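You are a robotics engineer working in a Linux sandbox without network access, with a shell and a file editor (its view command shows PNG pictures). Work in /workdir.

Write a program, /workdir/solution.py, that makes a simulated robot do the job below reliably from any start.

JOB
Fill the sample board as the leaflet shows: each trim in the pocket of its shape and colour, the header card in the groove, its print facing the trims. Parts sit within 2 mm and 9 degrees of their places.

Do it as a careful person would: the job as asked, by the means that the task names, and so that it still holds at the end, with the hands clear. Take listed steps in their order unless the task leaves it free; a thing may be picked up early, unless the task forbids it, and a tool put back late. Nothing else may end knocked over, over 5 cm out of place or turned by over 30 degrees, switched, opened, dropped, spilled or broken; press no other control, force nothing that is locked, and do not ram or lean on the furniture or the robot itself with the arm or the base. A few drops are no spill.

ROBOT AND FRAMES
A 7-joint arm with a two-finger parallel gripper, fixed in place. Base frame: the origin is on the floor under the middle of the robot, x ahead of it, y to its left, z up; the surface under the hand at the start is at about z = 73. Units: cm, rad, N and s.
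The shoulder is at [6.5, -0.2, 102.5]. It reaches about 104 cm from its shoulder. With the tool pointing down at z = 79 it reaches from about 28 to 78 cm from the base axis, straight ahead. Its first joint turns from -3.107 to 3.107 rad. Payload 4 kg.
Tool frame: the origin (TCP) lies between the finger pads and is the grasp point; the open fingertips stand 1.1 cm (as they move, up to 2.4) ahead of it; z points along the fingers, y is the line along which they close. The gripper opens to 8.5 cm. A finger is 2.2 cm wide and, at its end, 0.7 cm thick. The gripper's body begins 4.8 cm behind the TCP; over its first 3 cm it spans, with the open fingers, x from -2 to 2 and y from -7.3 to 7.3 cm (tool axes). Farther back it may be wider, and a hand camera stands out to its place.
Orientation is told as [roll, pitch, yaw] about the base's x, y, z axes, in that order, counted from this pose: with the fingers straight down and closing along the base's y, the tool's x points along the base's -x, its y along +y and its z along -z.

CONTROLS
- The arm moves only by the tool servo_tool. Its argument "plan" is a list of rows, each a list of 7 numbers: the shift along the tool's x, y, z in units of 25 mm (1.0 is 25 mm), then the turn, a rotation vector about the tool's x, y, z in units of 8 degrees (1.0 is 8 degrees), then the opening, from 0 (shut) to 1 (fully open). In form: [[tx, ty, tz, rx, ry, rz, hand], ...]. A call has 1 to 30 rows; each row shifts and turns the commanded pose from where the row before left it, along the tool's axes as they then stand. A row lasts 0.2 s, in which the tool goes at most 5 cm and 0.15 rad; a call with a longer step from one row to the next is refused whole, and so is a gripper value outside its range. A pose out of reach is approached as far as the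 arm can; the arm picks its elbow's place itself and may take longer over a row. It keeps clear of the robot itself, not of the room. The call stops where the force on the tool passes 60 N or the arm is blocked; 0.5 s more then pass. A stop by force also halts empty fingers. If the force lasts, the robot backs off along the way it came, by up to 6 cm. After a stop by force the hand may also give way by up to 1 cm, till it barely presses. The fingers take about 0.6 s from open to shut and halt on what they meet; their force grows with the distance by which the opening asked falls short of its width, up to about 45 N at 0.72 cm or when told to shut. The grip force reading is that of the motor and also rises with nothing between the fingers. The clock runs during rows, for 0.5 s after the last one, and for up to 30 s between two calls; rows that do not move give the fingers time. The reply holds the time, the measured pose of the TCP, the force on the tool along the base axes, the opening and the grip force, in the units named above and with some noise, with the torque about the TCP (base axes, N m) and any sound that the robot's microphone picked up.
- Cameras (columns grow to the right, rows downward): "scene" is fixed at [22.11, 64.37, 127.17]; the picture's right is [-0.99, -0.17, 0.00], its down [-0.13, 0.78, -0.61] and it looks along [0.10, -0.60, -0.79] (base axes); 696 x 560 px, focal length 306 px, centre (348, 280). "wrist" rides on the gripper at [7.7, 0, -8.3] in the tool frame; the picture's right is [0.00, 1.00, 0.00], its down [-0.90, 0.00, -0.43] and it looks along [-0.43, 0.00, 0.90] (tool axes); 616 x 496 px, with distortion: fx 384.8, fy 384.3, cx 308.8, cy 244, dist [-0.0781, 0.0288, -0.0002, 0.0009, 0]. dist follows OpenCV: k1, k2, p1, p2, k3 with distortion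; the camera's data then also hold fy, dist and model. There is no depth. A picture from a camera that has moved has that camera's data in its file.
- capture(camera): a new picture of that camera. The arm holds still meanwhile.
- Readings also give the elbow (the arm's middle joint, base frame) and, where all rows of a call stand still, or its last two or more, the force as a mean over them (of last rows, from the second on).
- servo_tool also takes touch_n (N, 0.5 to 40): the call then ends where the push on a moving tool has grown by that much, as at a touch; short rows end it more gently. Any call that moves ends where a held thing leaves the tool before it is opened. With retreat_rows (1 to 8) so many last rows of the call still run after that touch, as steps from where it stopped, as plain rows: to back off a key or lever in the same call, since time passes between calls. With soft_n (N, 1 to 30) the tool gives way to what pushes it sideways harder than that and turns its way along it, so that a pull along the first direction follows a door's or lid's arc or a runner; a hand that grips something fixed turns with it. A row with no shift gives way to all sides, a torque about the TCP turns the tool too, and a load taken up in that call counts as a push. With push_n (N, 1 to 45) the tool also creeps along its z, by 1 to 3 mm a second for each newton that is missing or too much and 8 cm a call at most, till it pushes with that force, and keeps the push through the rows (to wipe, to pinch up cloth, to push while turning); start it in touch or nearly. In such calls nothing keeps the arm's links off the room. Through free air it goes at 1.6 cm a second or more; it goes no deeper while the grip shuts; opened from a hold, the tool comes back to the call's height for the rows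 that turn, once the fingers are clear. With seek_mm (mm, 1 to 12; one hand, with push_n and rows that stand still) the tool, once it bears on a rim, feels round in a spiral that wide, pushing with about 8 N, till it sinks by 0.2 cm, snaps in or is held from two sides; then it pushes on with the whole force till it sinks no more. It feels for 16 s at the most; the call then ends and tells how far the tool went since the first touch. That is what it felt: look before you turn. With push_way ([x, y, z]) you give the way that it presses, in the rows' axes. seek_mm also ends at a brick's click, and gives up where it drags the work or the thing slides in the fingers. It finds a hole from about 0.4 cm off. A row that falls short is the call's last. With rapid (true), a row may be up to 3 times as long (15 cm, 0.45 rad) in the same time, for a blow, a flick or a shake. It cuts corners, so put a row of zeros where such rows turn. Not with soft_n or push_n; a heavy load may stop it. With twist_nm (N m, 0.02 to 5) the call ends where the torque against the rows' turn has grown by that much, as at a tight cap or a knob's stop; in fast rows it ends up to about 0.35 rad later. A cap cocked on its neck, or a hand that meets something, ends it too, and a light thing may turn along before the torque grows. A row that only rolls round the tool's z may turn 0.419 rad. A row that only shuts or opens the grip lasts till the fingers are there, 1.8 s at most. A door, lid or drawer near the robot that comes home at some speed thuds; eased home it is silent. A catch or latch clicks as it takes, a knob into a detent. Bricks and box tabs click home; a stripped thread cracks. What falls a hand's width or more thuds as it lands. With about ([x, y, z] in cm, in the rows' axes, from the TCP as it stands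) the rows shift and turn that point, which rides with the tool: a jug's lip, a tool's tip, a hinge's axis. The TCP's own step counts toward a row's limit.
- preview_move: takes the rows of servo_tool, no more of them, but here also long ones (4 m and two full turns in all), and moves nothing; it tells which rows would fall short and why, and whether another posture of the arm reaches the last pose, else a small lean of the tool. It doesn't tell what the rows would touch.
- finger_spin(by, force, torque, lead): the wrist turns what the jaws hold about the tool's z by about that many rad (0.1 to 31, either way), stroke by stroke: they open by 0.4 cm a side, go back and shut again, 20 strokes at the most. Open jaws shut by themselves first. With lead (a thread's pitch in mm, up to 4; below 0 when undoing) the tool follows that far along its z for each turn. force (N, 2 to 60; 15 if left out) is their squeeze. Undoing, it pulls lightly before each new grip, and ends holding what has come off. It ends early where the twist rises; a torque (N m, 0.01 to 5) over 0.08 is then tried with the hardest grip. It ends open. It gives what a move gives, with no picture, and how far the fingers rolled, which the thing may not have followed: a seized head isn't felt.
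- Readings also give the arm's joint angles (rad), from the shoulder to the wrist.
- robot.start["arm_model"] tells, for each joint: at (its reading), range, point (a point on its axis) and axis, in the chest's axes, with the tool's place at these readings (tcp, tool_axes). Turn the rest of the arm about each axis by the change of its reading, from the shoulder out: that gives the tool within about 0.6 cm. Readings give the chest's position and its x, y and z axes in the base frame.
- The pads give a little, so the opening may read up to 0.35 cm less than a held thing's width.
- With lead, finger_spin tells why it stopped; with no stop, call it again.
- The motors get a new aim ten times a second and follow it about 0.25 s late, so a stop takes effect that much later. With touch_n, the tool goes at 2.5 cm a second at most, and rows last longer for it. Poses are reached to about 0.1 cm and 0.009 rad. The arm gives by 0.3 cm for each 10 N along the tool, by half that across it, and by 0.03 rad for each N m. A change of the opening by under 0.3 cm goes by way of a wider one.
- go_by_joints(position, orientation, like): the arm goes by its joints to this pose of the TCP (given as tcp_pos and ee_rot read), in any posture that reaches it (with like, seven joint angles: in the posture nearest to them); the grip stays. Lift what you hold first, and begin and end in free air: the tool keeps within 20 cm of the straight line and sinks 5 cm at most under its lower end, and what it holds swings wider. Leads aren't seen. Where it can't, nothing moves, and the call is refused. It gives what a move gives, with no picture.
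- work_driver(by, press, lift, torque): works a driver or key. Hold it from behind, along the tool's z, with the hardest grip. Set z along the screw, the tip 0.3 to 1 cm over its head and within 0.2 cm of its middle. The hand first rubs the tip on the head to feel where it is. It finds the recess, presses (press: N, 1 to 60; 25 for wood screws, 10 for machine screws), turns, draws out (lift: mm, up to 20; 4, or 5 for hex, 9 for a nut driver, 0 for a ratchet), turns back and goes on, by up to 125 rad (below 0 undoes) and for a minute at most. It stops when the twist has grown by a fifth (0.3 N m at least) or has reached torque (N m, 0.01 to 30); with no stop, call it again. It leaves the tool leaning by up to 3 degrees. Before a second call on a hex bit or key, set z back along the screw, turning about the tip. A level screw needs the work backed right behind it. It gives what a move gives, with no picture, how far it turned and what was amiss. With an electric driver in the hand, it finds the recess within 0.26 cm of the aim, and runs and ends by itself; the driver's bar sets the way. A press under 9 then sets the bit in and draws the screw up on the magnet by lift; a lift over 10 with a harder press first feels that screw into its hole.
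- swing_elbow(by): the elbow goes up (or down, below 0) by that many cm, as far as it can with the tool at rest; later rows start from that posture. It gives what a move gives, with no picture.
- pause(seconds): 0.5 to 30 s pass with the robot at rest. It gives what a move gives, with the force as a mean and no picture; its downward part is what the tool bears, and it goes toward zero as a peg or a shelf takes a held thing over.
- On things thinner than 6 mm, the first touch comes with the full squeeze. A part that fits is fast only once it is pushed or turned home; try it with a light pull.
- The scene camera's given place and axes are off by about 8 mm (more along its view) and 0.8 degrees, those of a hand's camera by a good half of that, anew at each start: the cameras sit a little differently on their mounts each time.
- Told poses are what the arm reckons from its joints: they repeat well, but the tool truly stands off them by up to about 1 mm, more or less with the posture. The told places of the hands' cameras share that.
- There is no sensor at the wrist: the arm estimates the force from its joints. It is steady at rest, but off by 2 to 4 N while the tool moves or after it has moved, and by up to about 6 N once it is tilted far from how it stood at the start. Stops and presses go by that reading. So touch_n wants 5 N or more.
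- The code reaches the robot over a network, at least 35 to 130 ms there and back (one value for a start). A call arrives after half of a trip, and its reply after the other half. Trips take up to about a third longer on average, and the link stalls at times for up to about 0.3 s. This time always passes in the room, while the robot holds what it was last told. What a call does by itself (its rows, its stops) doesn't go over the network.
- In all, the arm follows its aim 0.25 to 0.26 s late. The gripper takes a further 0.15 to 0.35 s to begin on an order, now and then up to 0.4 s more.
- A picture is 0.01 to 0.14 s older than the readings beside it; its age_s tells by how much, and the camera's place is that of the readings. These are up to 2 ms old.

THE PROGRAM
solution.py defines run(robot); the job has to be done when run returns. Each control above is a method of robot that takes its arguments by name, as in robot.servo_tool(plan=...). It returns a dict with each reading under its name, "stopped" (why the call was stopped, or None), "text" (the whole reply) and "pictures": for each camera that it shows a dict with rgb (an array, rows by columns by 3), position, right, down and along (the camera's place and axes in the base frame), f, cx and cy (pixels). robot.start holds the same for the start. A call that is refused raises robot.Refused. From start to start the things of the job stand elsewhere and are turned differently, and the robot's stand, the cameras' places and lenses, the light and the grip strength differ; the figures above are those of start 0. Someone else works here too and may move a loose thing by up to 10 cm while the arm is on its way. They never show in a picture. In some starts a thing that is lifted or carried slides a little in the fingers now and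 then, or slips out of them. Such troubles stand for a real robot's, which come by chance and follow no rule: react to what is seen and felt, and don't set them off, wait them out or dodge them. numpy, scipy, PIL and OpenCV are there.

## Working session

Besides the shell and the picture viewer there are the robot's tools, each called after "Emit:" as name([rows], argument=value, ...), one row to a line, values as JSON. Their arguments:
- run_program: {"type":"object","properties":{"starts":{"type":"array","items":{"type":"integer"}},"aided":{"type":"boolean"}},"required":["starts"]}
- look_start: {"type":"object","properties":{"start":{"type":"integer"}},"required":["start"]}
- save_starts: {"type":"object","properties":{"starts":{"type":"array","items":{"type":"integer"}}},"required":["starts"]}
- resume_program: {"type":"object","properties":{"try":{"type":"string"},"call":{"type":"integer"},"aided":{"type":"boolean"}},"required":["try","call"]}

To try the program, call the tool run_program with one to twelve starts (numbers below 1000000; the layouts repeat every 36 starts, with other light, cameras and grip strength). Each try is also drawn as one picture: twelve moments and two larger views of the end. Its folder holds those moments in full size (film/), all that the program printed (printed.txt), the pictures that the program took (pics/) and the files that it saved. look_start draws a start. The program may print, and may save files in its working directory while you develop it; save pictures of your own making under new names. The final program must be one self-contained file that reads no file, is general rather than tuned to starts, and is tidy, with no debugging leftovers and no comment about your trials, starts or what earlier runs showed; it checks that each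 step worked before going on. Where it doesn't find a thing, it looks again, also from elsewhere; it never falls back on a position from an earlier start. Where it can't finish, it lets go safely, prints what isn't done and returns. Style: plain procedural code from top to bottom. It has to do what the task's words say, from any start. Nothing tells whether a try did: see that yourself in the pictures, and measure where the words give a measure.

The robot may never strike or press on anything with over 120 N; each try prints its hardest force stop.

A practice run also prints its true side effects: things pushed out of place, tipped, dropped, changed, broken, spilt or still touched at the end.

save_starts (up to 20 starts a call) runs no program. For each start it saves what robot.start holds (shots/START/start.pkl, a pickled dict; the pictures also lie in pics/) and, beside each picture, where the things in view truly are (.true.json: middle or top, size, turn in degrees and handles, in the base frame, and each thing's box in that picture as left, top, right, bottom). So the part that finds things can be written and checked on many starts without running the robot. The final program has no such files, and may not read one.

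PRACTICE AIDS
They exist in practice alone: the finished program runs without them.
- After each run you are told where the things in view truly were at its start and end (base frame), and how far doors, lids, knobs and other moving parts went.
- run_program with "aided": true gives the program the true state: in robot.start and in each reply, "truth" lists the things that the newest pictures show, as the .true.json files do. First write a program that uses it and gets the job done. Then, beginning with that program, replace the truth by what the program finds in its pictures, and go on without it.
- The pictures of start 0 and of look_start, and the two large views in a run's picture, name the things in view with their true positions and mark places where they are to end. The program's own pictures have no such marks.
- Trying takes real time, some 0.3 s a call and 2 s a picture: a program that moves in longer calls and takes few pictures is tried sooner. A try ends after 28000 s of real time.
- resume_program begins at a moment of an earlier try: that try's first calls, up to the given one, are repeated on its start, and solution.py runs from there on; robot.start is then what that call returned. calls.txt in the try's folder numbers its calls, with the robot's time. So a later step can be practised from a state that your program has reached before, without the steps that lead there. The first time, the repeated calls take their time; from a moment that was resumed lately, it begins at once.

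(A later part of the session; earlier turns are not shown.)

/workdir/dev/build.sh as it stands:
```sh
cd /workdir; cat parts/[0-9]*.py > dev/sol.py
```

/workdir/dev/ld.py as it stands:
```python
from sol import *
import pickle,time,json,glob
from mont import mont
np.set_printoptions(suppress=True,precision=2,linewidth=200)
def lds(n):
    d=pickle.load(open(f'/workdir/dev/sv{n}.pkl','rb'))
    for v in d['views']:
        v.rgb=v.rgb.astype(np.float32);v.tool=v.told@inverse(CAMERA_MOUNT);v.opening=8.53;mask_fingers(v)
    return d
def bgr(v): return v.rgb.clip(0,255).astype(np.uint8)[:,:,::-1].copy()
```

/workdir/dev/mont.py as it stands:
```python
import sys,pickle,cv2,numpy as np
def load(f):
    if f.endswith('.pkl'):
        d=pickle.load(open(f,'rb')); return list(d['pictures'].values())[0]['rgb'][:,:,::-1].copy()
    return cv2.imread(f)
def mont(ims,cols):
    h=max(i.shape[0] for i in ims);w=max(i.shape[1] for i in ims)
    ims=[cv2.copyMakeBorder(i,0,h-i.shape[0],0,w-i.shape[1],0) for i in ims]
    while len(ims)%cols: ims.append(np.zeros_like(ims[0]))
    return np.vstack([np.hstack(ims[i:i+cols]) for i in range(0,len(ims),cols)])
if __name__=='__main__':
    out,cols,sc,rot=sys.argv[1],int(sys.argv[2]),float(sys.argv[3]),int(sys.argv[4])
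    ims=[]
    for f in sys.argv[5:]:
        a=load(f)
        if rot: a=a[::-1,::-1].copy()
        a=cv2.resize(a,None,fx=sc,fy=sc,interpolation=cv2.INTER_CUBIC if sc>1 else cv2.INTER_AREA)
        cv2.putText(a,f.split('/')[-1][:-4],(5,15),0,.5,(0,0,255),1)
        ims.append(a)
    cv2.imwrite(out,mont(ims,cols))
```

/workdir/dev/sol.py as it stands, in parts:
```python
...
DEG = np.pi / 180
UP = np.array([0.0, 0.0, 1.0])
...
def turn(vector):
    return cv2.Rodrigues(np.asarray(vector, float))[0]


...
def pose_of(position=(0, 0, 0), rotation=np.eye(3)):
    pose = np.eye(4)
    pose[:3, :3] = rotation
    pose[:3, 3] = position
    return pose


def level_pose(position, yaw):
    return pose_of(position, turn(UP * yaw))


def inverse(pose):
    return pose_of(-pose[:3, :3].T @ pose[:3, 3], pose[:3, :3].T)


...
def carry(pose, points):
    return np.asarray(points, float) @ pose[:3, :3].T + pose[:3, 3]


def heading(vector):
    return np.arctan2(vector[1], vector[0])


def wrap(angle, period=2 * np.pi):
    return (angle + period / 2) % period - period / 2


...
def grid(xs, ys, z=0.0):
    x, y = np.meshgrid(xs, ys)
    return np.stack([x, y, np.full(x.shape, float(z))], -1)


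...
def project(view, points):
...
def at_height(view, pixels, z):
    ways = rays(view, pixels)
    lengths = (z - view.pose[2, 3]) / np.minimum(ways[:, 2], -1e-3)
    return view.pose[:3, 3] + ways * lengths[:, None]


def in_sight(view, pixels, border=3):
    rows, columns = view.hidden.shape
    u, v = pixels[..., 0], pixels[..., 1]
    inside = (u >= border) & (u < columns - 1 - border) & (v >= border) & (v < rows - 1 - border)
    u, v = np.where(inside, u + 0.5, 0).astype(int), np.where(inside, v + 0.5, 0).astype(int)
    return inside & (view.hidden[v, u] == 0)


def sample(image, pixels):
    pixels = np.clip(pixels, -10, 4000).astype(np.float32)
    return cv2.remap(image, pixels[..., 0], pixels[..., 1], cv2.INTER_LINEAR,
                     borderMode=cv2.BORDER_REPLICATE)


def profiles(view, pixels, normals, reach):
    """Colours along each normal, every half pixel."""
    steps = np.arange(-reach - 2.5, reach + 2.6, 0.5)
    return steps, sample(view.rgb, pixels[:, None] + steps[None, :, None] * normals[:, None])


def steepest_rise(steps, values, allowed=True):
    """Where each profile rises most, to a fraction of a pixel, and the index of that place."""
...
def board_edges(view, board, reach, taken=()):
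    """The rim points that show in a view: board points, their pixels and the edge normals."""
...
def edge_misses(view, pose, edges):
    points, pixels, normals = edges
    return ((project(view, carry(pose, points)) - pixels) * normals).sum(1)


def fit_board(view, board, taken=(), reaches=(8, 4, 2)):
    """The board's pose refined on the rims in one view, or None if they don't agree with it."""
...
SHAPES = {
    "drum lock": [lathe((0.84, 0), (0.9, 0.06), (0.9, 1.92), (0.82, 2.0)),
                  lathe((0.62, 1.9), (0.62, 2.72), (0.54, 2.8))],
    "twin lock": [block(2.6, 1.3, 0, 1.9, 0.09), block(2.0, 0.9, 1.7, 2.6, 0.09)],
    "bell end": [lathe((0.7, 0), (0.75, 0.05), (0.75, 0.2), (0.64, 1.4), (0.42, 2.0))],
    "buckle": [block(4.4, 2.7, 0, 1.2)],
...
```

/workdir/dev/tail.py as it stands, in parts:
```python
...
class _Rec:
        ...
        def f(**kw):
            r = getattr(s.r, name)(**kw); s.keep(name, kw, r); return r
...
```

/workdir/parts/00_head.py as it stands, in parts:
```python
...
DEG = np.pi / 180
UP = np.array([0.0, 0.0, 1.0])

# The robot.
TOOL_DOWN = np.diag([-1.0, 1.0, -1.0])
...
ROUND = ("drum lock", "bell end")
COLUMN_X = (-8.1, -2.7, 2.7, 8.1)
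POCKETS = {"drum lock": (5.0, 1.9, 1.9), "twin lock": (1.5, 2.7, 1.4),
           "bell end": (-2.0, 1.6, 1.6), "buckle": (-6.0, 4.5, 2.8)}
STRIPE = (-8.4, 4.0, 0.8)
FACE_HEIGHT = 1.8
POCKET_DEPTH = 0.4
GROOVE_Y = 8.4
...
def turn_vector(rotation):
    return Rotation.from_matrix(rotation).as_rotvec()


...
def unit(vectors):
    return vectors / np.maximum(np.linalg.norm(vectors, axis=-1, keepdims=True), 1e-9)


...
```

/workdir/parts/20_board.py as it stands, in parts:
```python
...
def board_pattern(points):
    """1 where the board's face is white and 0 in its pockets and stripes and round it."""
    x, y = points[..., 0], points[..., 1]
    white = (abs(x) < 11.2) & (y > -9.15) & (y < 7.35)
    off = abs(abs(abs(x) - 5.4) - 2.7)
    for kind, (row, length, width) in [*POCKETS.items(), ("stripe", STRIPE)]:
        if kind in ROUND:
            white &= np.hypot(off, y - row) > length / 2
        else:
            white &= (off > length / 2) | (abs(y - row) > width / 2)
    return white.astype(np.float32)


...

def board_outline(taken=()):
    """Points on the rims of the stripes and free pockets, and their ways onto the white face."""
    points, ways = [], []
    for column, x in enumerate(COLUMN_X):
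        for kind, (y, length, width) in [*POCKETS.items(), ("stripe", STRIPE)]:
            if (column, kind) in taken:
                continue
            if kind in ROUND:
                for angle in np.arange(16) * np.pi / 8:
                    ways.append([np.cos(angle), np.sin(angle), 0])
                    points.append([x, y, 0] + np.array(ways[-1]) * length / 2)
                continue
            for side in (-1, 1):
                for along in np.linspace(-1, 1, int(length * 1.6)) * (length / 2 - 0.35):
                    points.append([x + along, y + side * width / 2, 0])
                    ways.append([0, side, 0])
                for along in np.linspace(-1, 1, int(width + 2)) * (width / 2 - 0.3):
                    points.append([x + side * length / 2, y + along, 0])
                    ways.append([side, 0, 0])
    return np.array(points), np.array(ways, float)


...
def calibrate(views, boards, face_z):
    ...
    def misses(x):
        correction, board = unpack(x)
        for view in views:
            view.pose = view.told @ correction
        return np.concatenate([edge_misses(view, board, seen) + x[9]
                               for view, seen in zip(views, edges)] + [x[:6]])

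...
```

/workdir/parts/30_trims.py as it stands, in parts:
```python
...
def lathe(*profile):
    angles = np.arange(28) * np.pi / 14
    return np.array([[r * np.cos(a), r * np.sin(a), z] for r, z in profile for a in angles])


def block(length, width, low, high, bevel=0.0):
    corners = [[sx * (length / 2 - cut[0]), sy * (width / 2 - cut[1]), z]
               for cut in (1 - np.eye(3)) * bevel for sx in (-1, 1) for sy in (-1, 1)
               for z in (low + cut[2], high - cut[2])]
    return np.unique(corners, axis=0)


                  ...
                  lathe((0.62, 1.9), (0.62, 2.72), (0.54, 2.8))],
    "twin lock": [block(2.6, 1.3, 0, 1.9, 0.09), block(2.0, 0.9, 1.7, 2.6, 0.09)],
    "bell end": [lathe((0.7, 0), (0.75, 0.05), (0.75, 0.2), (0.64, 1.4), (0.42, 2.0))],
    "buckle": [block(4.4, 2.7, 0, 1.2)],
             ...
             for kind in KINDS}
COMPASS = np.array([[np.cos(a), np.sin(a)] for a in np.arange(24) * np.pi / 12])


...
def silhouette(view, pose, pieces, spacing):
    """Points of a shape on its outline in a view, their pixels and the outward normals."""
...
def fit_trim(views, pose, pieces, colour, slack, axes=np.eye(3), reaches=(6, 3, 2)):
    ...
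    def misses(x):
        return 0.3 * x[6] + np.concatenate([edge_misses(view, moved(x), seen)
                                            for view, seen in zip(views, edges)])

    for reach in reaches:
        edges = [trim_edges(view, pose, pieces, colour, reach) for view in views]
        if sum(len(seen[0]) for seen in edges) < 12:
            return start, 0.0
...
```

```bash
cd /workdir && python - <<'E'
import re
p='parts/30_trims.py';s=open(p).read()
s=s.replace('''"twin lock": [block(2.6, 1.3, 0, 1.9, 0.09), block(2.0, 0.9, 1.7, 2.6, 0.09)],
    "bell end": [lathe((0.7, 0), (0.75, 0.05), (0.75, 0.2), (0.64, 1.4), (0.42, 2.0))],''','''"twin lock": [block(2.6, 1.3, 0, 1.93, 0.15), block(1.96, 0.81, 1.7, 2.6, 0.1)],
    "bell end": [lathe((0.75, 0), (0.75, 1.0), (0.68, 1.5), (0.54, 1.8), (0.42, 2.0))],''')
s=s.replace('''        return 0.3 * x[6] + np.concatenate(''','''        return 0.25 * x[6] - 0.4 + np.concatenate(''').replace('''
                                            for view, seen in zip(views, edges)])

    for reach in reaches:
        edges = [trim''','''
                                                   for view, seen in zip(views, edges)])

    for reach in reaches:
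        edges = [trim''')
open(p,'w').write(s)
E
cat > parts/40_room.py <<'E'
# ---------------------------------------------------------------- seeing what stands about

# Each thing's shape, the side of the board where it is looked for, and the mix of red, green
# and blue in which it stands out from the table.
LEAFLET_LEAN = turn([-30 * DEG, 0, 0])
FIXTURES = {
    "left tray": (block(12.6, 25.0, 0, 1.1, 0.3), (-21, 2), (-0.3, -0.3, -0.3)),
    "right tray": (block(12.6, 25.0, 0, 1.1, 0.3), (21, 2), (-0.3, -0.3, -0.3)),
    "label box": (block(12.4, 11.0, 0, 7.0, 0.5), (-38, 5), (-0.8, -0.3, 0.3)),
    "shirts": (block(19.0, 23.0, 0, 4.2, 1.0), (45, 2), (-0.8, 0.4, 0.4)),
    "leaflet": (block(42.0, 0.1, 0, 30.0) @ LEAFLET_LEAN.T, (0, 22), (0.5, 0.5, 0.5)),
    "holder": (block(15.2, 4.4, 0, 0.8), (0, 15), (1.0, 0.0, -1.0))}


def fit_fixture(views, pose, shape, mix):
    """The pose near a given one at which a shape's outline stands out most, and by how much."""
    shades = [cv2.GaussianBlur(np.log(view.rgb + 10) @ np.float32(mix), (0, 0), 1) for view in views]
    for step, count in ((1.0, 7), (0.4, 3), (0.15, 3), (0.06, 2)):
        ticks = np.arange(-count, count + 1) * step
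        trials = np.array([pose @ level_pose((x, y, 0), spin * 3 * DEG)
                           for x in ticks for y in ticks for spin in ticks])
        total, seen = np.zeros(len(trials)), 1
        for view, shade in zip(views, shades):
            points, pixels, normals = silhouette(view, pose, [shape], 20 * np.sqrt(step))
            shown = in_sight(view, pixels)
            if shown.sum() < 5:
                continue
            pixels = project(view, points[shown] @ trials[:, :3, :3].swapaxes(1, 2)
                             + trials[:, None, :3, 3])
            inner, outer = (pixels + side * normals[shown] * (1 + 9 * step) for side in (-1, 1))
            contrast = np.tanh((sample(shade, inner) - sample(shade, outer)) / 0.4)
            total += (contrast * in_sight(view, inner) * in_sight(view, outer)).sum(1)
            seen += shown.sum()
        pose = trials[total.argmax()]
    return pose, total.max() / seen


E
cd dev; sh build.sh; cat > t_f.py <<'E'
from ld import *
import sys
ims=[]
for n in (7,9,13,14,17,22):
    d=lds(n);V=d['views'][5:];I=[bgr(v) for v in V];B=d['board']
    for name,(shape,xy,mix) in FIXTURES.items():
        t=time.time();P,q=fit_fixture(V,B@pose_of((*xy,-1.8)),shape,mix);L=inverse(B)@P
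        print(n,name,L[:2,3],round(heading(L[:,0])/DEG,1),round(q,2),round(time.time()-t,1),end=' | ')
        for v,im in zip(V,I):
            for p in silhouette(v,P,[shape],6)[1]: cv2.circle(im,tuple(p.round().astype(int)),1,(255,0,255),-1)
    print()
    for k,t in d['truth'].items():
        if 'card' in k or 'tray' in k or 'leaf' in k: print('   ',k,carry(inverse(B),t['centre'])[:2],round(wrap(t['yaw']-heading(B[:,0])/DEG,360),1),end='')
    print()
    if n in (9,14,17): ims+=[I[2],I[4],I[6]]
cv2.imwrite('/workdir/v/a.png',cv2.resize(mont(ims,3),None,fx=.85,fy=.85))
E
python t_f.py
```

```text
7 left tray [-20.81   2.  ] 0.2 0.53 0.3 | 7 right tray [20.94  2.21] 0.5 0.57 0.3 | 7 label box [-37.54   4.8 ] -0.4 0.36 0.2 | 7 shirts [45.25 -0.11] 1.3 0.31 0.2 | 7 leaflet [-0.09 21.9 ] 1.3 0.61 0.3 | 7 holder [ 0.5  17.16] -9.8 0.23 0.2 | 
    header card [ 0.3  16.81] -10.6
9 left tray [-19.99   1.75] 2.5 0.55 0.2 | 9 right tray [20.91  1.94] -0.5 0.54 0.2 | 9 label box [-37.61   5.09] 0.5 0.37 0.2 | 9 shirts [45.27  1.17] 0.2 0.34 0.2 | 9 leaflet [ 0.15 21.63] -0.4 0.64 0.3 | 9 holder [-0.52 14.13] 2.1 0.17 0.2 | 
    header card [-0.13 13.38] 3.6
13 left tray [-19.6   -2.75] 0.5 0.6 0.2 | 13 right tray [20.88  1.81] -0.2 0.43 0.2 | 13 label box [-37.61   5.15] -0.0 0.36 0.2 | 13 shirts [45.27 -0.32] -0.0 0.3 0.2 | 13 leaflet [ 0.15 21.66] -0.5 0.59 0.3 | 13 holder [ 1.14 14.34] -1.9 0.14 0.2 | 

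14 left tray [-20.6    2.09] -0.2 0.51 0.2 | 14 right tray [21.    2.15] 0.0 0.56 0.2 | 14 label box [-37.71   4.96] 1.1 0.33 0.1 | 14 shirts [45.32  1.58] 0.5 0.36 0.1 | 14 leaflet [-2.03 21.09] 1.3 0.66 0.3 | 14 holder [ 0.53 14.96] -9.0 0.25 0.2 | 
    header card [ 0.91 14.39] -9.0    sample board leaflet [-2.   30.39] 1.0    black trim tray [20.92  1.8 ] 0.0
17 left tray [-20.69   3.7 ] -3.8 0.59 0.2 | 17 right tray [21.09  1.94] -0.0 0.52 0.2 | 17 label box [-37.4    4.96] 0.3 0.35 0.2 | 17 shirts [45.25 -0.25] 0.3 0.42 0.1 | 17 leaflet [ 0.06 21.66] -0.6 0.72 0.3 | 17 holder [ 3.01 16.46] -10.5 0.29 0.2 | 

22 left tray [-20.6    2.09] 0.2 0.64 0.2 | 22 right tray [20.91  2.06] -0.5 0.57 0.2 | 22 label box [-37.61   4.94] 0.8 0.38 0.2 | 22 shirts [45.21  1.38] 0.3 0.33 0.1 | 22 leaflet [ 0.15 21.72] -0.2 0.7 0.2 | 22 holder [ 2.25 14.3 ] 10.3 0.17 0.2 | 
    header card [ 2.   14.38] 5.9
```

View /workdir/v/a.png

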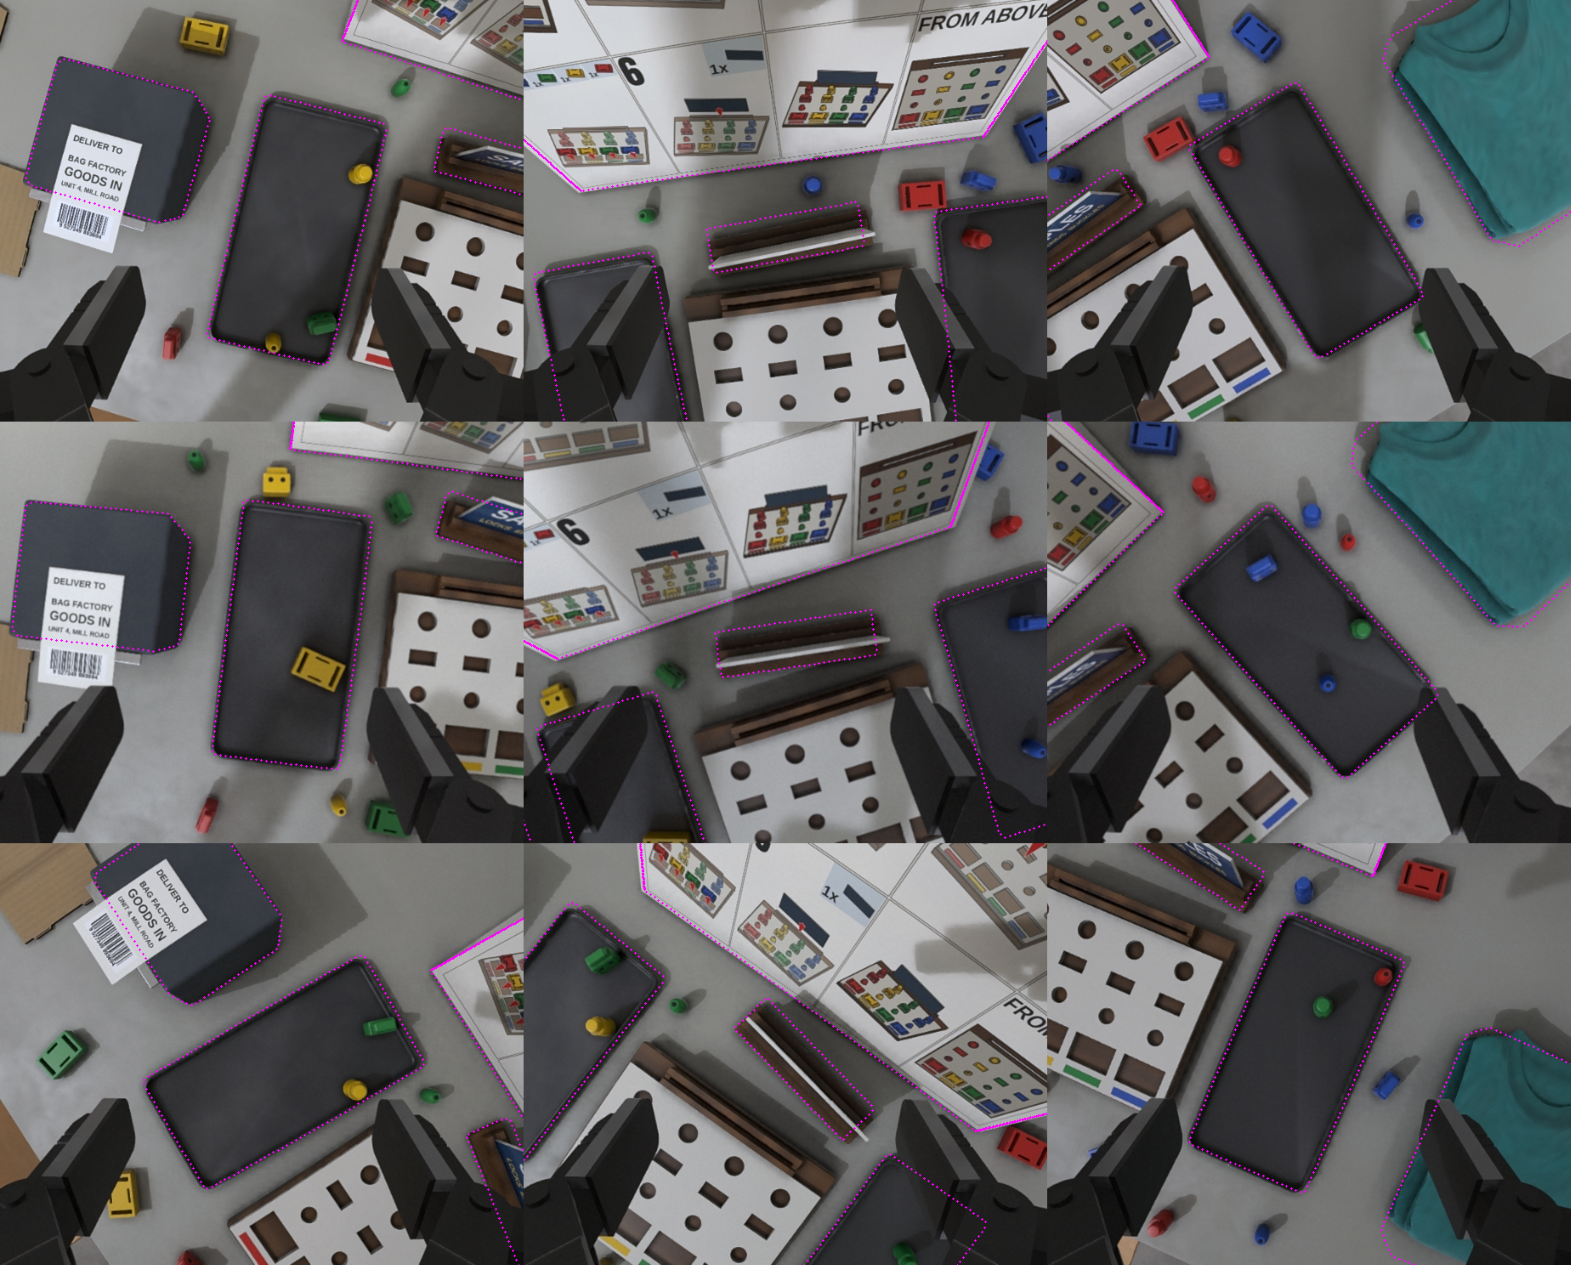

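```bash
cd /workdir/dev; cat > t_c.py <<'E'
from ld import *
ims=[]
for n in (14,9):
    d=lds(n);t=d['truth']['header card'];P=level_pose(t['centre'][:2]+[73.7],t['yaw']*DEG)
    for i in (0,1,2,3,4,7,9,11):
        v=d['views'][i];c=project(v,P[:3,3]+UP*2).clip([130,100],[616-130,496-100]);k=1.5
        M=np.array([[k,0,k*(130-c[0])],[0,k,k*(100-c[1])]],float);im=cv2.warpAffine((bgr(v)*1.3).clip(0,255).astype(np.uint8),M,(390,300),flags=cv2.INTER_CUBIC)
        for p in project(v,carry(P,SHAPES['card'][0])): cv2.circle(im,tuple((M@[*p,1]).round().astype(int)),2,(255,0,255),-1)
        px=project(v,carry(P,grid(np.linspace(-6,6,20),[-.15],5.1)));ok=in_sight(v,px)
        if ok.any(): print(n,i,np.median(cv2.cvtColor(sample(v.rgb,px),cv2.COLOR_RGB2HSV)[ok],0))
        ims.append(im)
cv2.imwrite('/workdir/v/a.png',mont(ims,4))
E
python t_c.py
```

```text
14 0 [215.96   0.55  58.54]
14 1 [215.72   0.57  59.52]
14 2 [215.91   0.56 103.51]
14 3 [216.33   0.42  68.32]
14 4 [214.67   0.68  83.28]
14 7 [214.47   0.57  91.68]
14 9 [225.88   0.03 159.94]
14 11 [226.5    0.34  83.81]
9 0 [214.6    0.66  75.91]
9 1 [215.77   0.63  84.4 ]
9 2 [215.34   0.52  75.67]
9 3 [217.39   0.3   82.71]
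9 4 [214.53   0.68  74.98]
9 7 [244.5    0.05 101.61]
9 9 [27.84  0.29 72.37]
9 11 [218.12   0.45  82.33]
```

View /workdir/v/a.png

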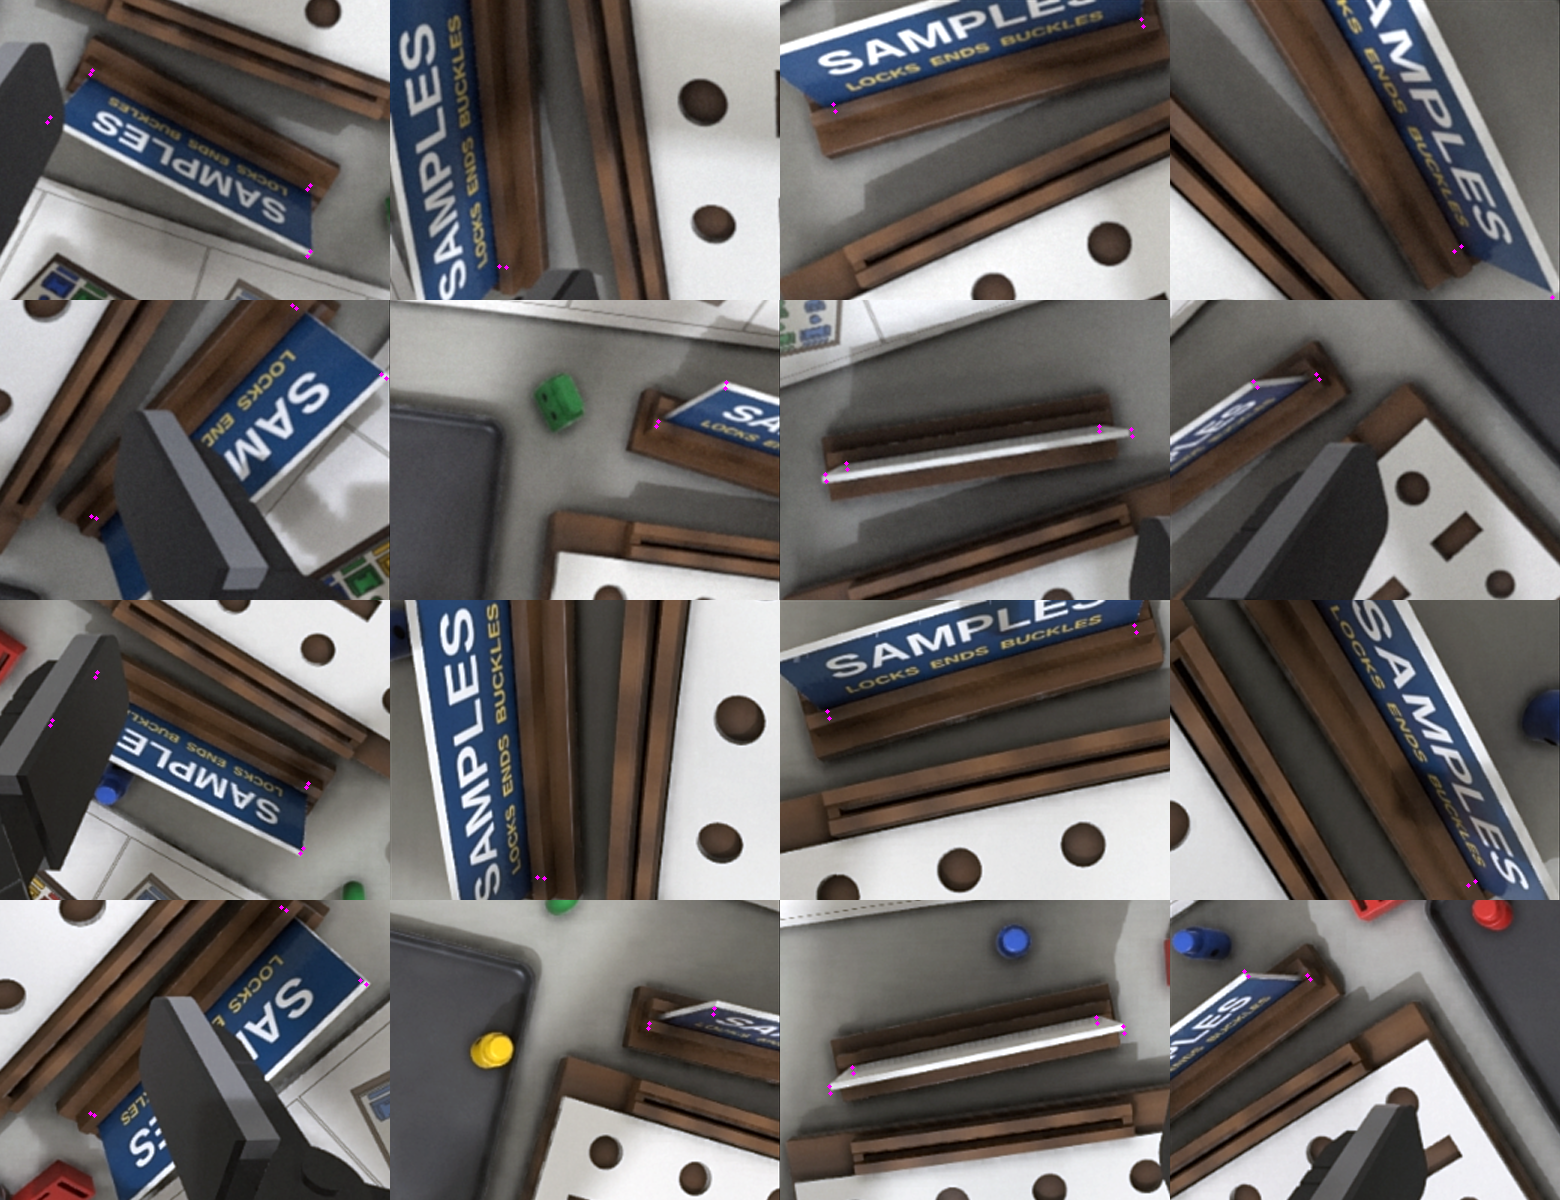

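```bash
cd /workdir/dev; cat > t_edge.py <<'E'
from ld import *
import sol
for n in (7,9,13,14,22):
    d=lds(n);B=d['board'];out=[]
    for name,pts,way in (('x+',[[11.2,y,0] for y in np.linspace(-8.5,7,30)],[-1,0,0]),('x-',[[-11.2,y,0] for y in np.linspace(-8.5,7,30)],[1,0,0]),('y-',[[x,-9.15,0] for x in np.linspace(-10.5,10.5,40)],[0,1,0]),('y+',[[x,7.35,0] for x in np.linspace(-10.5,10.5,40)],[0,-1,0])):
        r=[]
        for v in d['views'][:5]:
            Bv=fit_board(v,B)
            old=sol.board_outline;sol.board_outline=lambda t:(np.array(pts,float),np.array([way]*len(pts),float))
            e=board_edges(v,Bv,3);sol.board_outline=old
            if len(e[0])>5:
                p=carry(inverse(Bv),at_height(v,e[1],Bv[2,3]));r.append(np.median(p[:,int(name[0]=='y')]))
        out.append(np.round(r,3).tolist())
    print(n,out,[round(float(np.median(edge_misses(v,fit_board(v,B),board_edges(v,B,2)))),2) for v in d['views'][:5]])
    print('   ',[ (fit_board(v,B)[:3,3]-B[:3,3]).round(2).tolist() for v in d['views'][5:] if fit_board(v,B) is not None])
E
python t_edge.py
```

```text
7 [[11.221, 11.202, 11.213, 11.213, 11.208], [-11.224, -11.212, -11.216, -11.196, -11.211], [-9.116, -9.105, -9.101, -9.1, -9.113], [7.336, 7.322, 7.319, 7.312, 7.305]] [0.15, 0.01, 0.05, 0.01, 0.03]
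    [[0.07, -0.0, 0.05], [-0.08, -0.12, -0.02], [-0.14, -0.04, -0.06], [-0.07, 0.12, -0.02], [0.03, 0.21, 0.01], [0.12, 0.15, 0.02], [0.18, 0.01, 0.09]]
9 [[11.225, 11.209, 11.223, 11.206, 11.226], [-11.225, -11.22, -11.201, -11.197, -11.205], [-9.112, -9.101, -9.1, -9.112, -9.106], [7.335, 7.312, 7.311, 7.313, 7.309]] [0.08, -0.06, -0.03, -0.04, 0.02]
    [[-0.07, 0.08, -0.03], [0.09, 0.22, 0.08], [0.18, 0.15, 0.07], [0.09, -0.1, 0.01], [-0.02, -0.21, -0.05], [-0.11, -0.13, -0.03], [-0.21, -0.08, -0.05]]
13 [[11.228, 11.207, 11.227, 11.212, 11.21], [-11.227, -11.206, -11.195, -11.263, -11.236], [-9.116, -9.106, -9.103, -9.098, -9.11], [7.346, 7.317, 7.318, 7.309, 7.342]] [0.2, 0.08, 0.13, 0.07, 0.13]
    [[-0.08, 0.07, 0.0], [0.06, 0.29, 0.11], [0.17, 0.16, 0.07], [0.12, -0.11, 0.01], [0.02, -0.26, -0.0], [-0.11, -0.22, -0.06], [-0.21, -0.06, -0.08]]
14 [[11.229, 11.215, 11.239, 11.248, 11.232], [-11.224, -11.211, -11.204, -11.217, -11.219], [-9.119, -9.107, -9.107, -9.086, -9.1], [7.34, 7.325, 7.322, 7.326, 7.345]] [0.18, 0.1, 0.11, 0.11, 0.13]
    [[0.06, 0.0, 0.03], [0.04, 0.02, 0.1], [0.06, 0.02, 0.11], [0.05, 0.01, 0.01], [0.08, 0.0, -0.03], [0.07, -0.05, -0.02]]
22 [[11.217, 11.203, 11.218, 11.208, 11.213], [-11.219, -11.2, -11.196, -11.176, -11.197], [-9.111, -9.102, -9.095, -9.108, -9.106], [7.326, 7.313, 7.306, 7.313, 7.307]] [-0.02, -0.12, -0.1, -0.16, -0.1]
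    [[-0.0, 0.0, -0.02], [0.04, -0.01, 0.06], [0.04, -0.0, 0.04], [0.05, -0.03, -0.02], [0.04, -0.03, -0.03], [0.01, -0.0, -0.05], [-0.03, -0.01, -0.06], [-0.08, -0.0, -0.09]]
```

```bash
cd /workdir && python - <<'E'
p='parts/20_board.py';s=open(p).read()
a=s.index('def board_outline');
s=s[:a].replace("(abs(x) < 11.2) & (y > -9.15) & (y < 7.35)","(abs(x) < FACE[1] / 2) & (abs(y - FACE[0]) < FACE[2] / 2)")+'''def rectangle_rim(x, y, length, width, spacing, outward=1):
    """Rows of a point on a rectangle's rim and the way from there to the white side."""
    rows = []
    for way, depth, side in (((1, 0, 0), length, width), ((0, 1, 0), width, length)):
        for way in (np.array(way), -np.array(way)):
            reach = side / 2 - min(0.25, side / 4)
            for along in np.linspace(-reach, reach, max(int(side / spacing), 4)):
                point = [x, y, 0] + way * depth / 2 + np.cross(UP, way) * along
                rows.append(np.r_[point, way * outward])
    return np.array(rows)


def board_rims():
    """The rims of the pockets, the stripes and the white face itself."""
    rims = [rectangle_rim(0, *FACE, 0.6, outward=-1)]
    for x in COLUMN_X:
        for kind, (y, length, width) in [*POCKETS.items(), ("stripe", STRIPE)]:
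            if kind in ROUND:
                ways = np.c_[COMPASS, np.zeros(len(COMPASS))]
                rims.append(np.c_[[x, y, 0] + ways * length / 2, ways])
            else:
                rims.append(rectangle_rim(x, y, length, width, 0.4))
    return np.vstack(rims)


BOARD_RIMS = board_rims()


def white_edges(view, pose, rims, reach):
    """The rim points that show in a view: the points, their pixels and the edge normals."""
    points, ways = rims[:, :3], rims[:, 3:]
    pixels = project(view, carry(pose, points))
    along = project(view, carry(pose, points + 0.01 * np.cross(UP, ways))) - pixels
    normals = unit(along[:, ::-1] * [-1, 1])
    steps, colours = profiles(view, pixels, normals, reach)
    paleness = colours.min(2)
    offsets, peak = steepest_rise(steps, paleness)
    pixels = pixels + normals * offsets[:, None]
    index = np.arange(len(points))
    dark, light = paleness[index, peak - 4], paleness[index, peak + 4]
    good = (dark < 0.7 * light) & (light > 0.75 * colours[index, peak + 5].max(1)) & (light > 50)
    good &= in_sight(view, pixels) & in_sight(view, pixels + normals * 3)
    return points[good], pixels[good], normals[good]


def edge_misses(view, pose, edges):
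    points, pixels, normals = edges
    return ((project(view, carry(pose, points)) - pixels) * normals).sum(1)


def fit_rims(view, pose, rims=BOARD_RIMS, reaches=(8, 4, 2)):
    """A level thing's pose refined on its white rims, or None if they don't agree with it."""
    start, change = pose, np.zeros(5)

    def moved(x):
        return start @ level_pose(x[:3], x[3] / 10)

    for reach in reaches:
        edges = white_edges(view, pose, rims, reach)
        if len(edges[0]) < 40:
            return None
        change = least_squares(
            lambda x: np.r_[edge_misses(view, moved(x), edges) + x[4], x * [1, 1, 3, 1, 2]],
            change, loss="cauchy", f_scale=reach / 5).x
        pose = moved(change)
    agree = abs(edge_misses(view, pose, edges) + change[4]) < 0.7
    spread = np.linalg.eigvalsh(edges[2][agree].T @ edges[2][agree])[0]
    expected = in_sight(view, project(view, carry(pose, rims[:, :3]))).sum()
    return pose if agree.sum() > 0.6 * expected and spread > 2.5 else None


def calibrate(views, board):
    """The hand camera's error on its mount, and the board's pose at its given height."""
    fits = [(view, fit_rims(view, board, reaches=(14, 8, 4, 2))) for view in views]
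    edges = [(view, white_edges(view, fit, BOARD_RIMS, 2)) for view, fit in fits if fit is not None]

    def unpack(x):
        return pose_of(x[:3], turn(x[3:6] / 20)), board @ level_pose([x[6], x[7], 0], x[8] / 10)

    def misses(x):
        correction, pose = unpack(x)
        for view in views:
            view.pose = view.told @ correction
        return np.concatenate([edge_misses(view, pose, seen) + x[9] for view, seen in edges] + [x[:6]])

    best = least_squares(misses, least_squares(misses, np.zeros(10)).x, loss="soft_l1").x
    return (*unpack(best), np.median(abs(misses(best))))


'''
open(p,'w').write(s)
p='parts/00_head.py';s=open(p).read()
s=s.replace("STRIPE = (-8.4, 4.0, 0.8)\n","STRIPE = (-8.4, 4.0, 0.8)\nFACE = (-0.9, 22.4, 16.4)\n").replace("UP = np.array([0.0, 0.0, 1.0])\n","UP = np.array([0.0, 0.0, 1.0])\nCOMPASS = np.array([[np.cos(a), np.sin(a)] for a in np.arange(24) * np.pi / 12])\n")
open(p,'w').write(s)
p='parts/30_trims.py';s=open(p).read()
s=s.replace("COMPASS = np.array([[np.cos(a), np.sin(a)] for a in np.arange(24) * np.pi / 12])\n","")
open(p,'w').write(s)
E
cd dev; sh build.sh; cat > t_ba.py <<'E'
from ld import *
np.set_printoptions(precision=3)
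for n in (7,9,13,14,17,22):
    d=lds(n);B=d['board'];V=d['views']
    c,B2,e=calibrate(V,B);print(n,d['correction'][:3,3],c[:3,3],turn_vector(c[:3,:3])/DEG,B2[:3,3],heading(B2[:,0])/DEG,round(e,2))
    F=[(v,fit_rims(v,B2)) for v in V]
    print('   ',[ None if f is None else ((f[:3,3]-B2[:3,3])*100).round().astype(int).tolist() for v,f in F])
    E=[(v,white_edges(v,f,BOARD_RIMS,2)) for v,f in F if f is not None];f0,k0,c0=V[0].focal.copy(),V[0].dist.copy(),V[0].centre.copy()
    def res(x):
        r=[]
        for i,(v,e) in enumerate(E):
            y=x[6+6*i:12+6*i]
            v.focal=f0*(1+x[0]/100);v.dist=k0+[x[1]/100,x[4]/100,0,0,0];v.centre=c0+x[2:4];v.pose=v.told@c@pose_of(y[:3],turn(y[3:]/20))
            r+=[edge_misses(v,B2,e)+x[5],y*3]
        return np.concatenate(r)
    s=least_squares(res,np.zeros(6+6*len(E)),loss='soft_l1',f_scale=.3);print('    lens',s.x[:6],np.median(abs(s.fun)))
E
python t_ba.py
```

```text
7 [ 0.421 -0.255  0.722] [ 0.371 -0.325  0.734] [0.283 0.46  0.364] [46.728 27.111 74.7  ] -44.9875850189474 0.17
    [[2, 2, -1], [0, 0, 2], [-1, -1, 1], [0, 0, 1], [0, -2, 0], [1, 2, 1], [-4, 3, 4], [-2, 4, 4], [-4, 14, 13], [0, 1, 3], [1, -1, 5], [4, 0, 4], [2, -7, 6]]
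    lens [ 0.085  0.493 -0.581 -0.462 -0.422 -0.106] 0.10078073100328604
9 [ 0.098 -0.051  0.012] [ 0.15  -0.054  0.02 ] [-0.317  0.02  -0.432] [46.906 27.076 74.7  ] -45.05460997789746 0.18
    [[2, -2, 3], [0, 0, 2], [-1, 0, 0], [2, 1, 0], [0, 0, 1], [-1, 1, -2], [-2, 2, 6], [0, 4, 3], None, [-2, 1, 0], [3, 0, 2], [2, 2, 2], [0, -4, 2]]
    lens [ 0.053  0.534 -0.829 -0.363 -0.484 -0.052] 0.10336459602684672
13 [-0.327 -0.376 -0.178] [-0.262 -0.37  -0.182] [ 0.074 -0.005  0.25 ] [46.754 41.171 74.7  ] -44.96486354997064 0.17
    [[-1, -1, -3], [1, 0, 0], [0, -1, 1], [3, 0, 3], [0, 0, 4], [-1, -1, 2], [-6, 6, 10], [-3, 2, 3], [-3, 8, 14], [0, 1, 2], [11, 2, 12], [2, -4, 1], [2, 0, 2]]
    lens [ 0.027  0.54  -0.439 -0.561 -0.469 -0.175] 0.10243515438946366
14 [0.492 0.2   0.89 ] [0.494 0.111 0.917] [-0.342  0.395 -0.298] [ 47.228 -18.88   74.7  ] -89.97065721387662 0.23
    [[1, -1, -6], [-2, 1, -2], [-3, 0, 0], [2, 0, 0], [0, 1, 3], [2, 2, -2], [1, 6, 5], [5, 5, 15], None, [3, 0, 5], [2, -3, 5], [5, -2, 4], [1, -5, 2]]
    lens [ 0.025  0.495 -0.988 -0.106 -0.488 -0.166] 0.0982251342888236
17 [0.403 0.476 0.537] [0.414 0.544 0.546] [ 0.267 -0.277 -0.235] [47.344 40.982 74.7  ] -90.02118531841735 0.3
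    [[-4, -2, -1], [-1, -2, -1], [4, -1, 3], [2, 0, 4], [0, 5, 3], [0, 1, -3], [2, -1, 3], [5, 2, 10], None, [4, -4, 10], [4, -1, 4], [5, -3, 5], [1, -1, 1]]
    lens [-0.035  0.605 -0.257 -0.6   -0.445 -0.045] 0.1118415961102669
22 [-0.254 -0.169  0.31 ] [-0.199 -0.176  0.315] [-0.03   0.028 -0.131] [46.726 34.134 74.7  ] -45.0339678564908 0.16
    [[1, -1, 0], [0, 3, 3], [0, 0, 1], [1, 0, -1], [0, 0, 2], [-1, 0, 0], [0, -2, 4], [-1, 0, 2], [0, 3, 4], [2, 1, -1], [3, 3, 0], [0, 2, -1], [-4, -1, -1]]
    lens [-0.     0.58  -0.48  -0.571 -0.535  0.039] 0.10508594541915221
```

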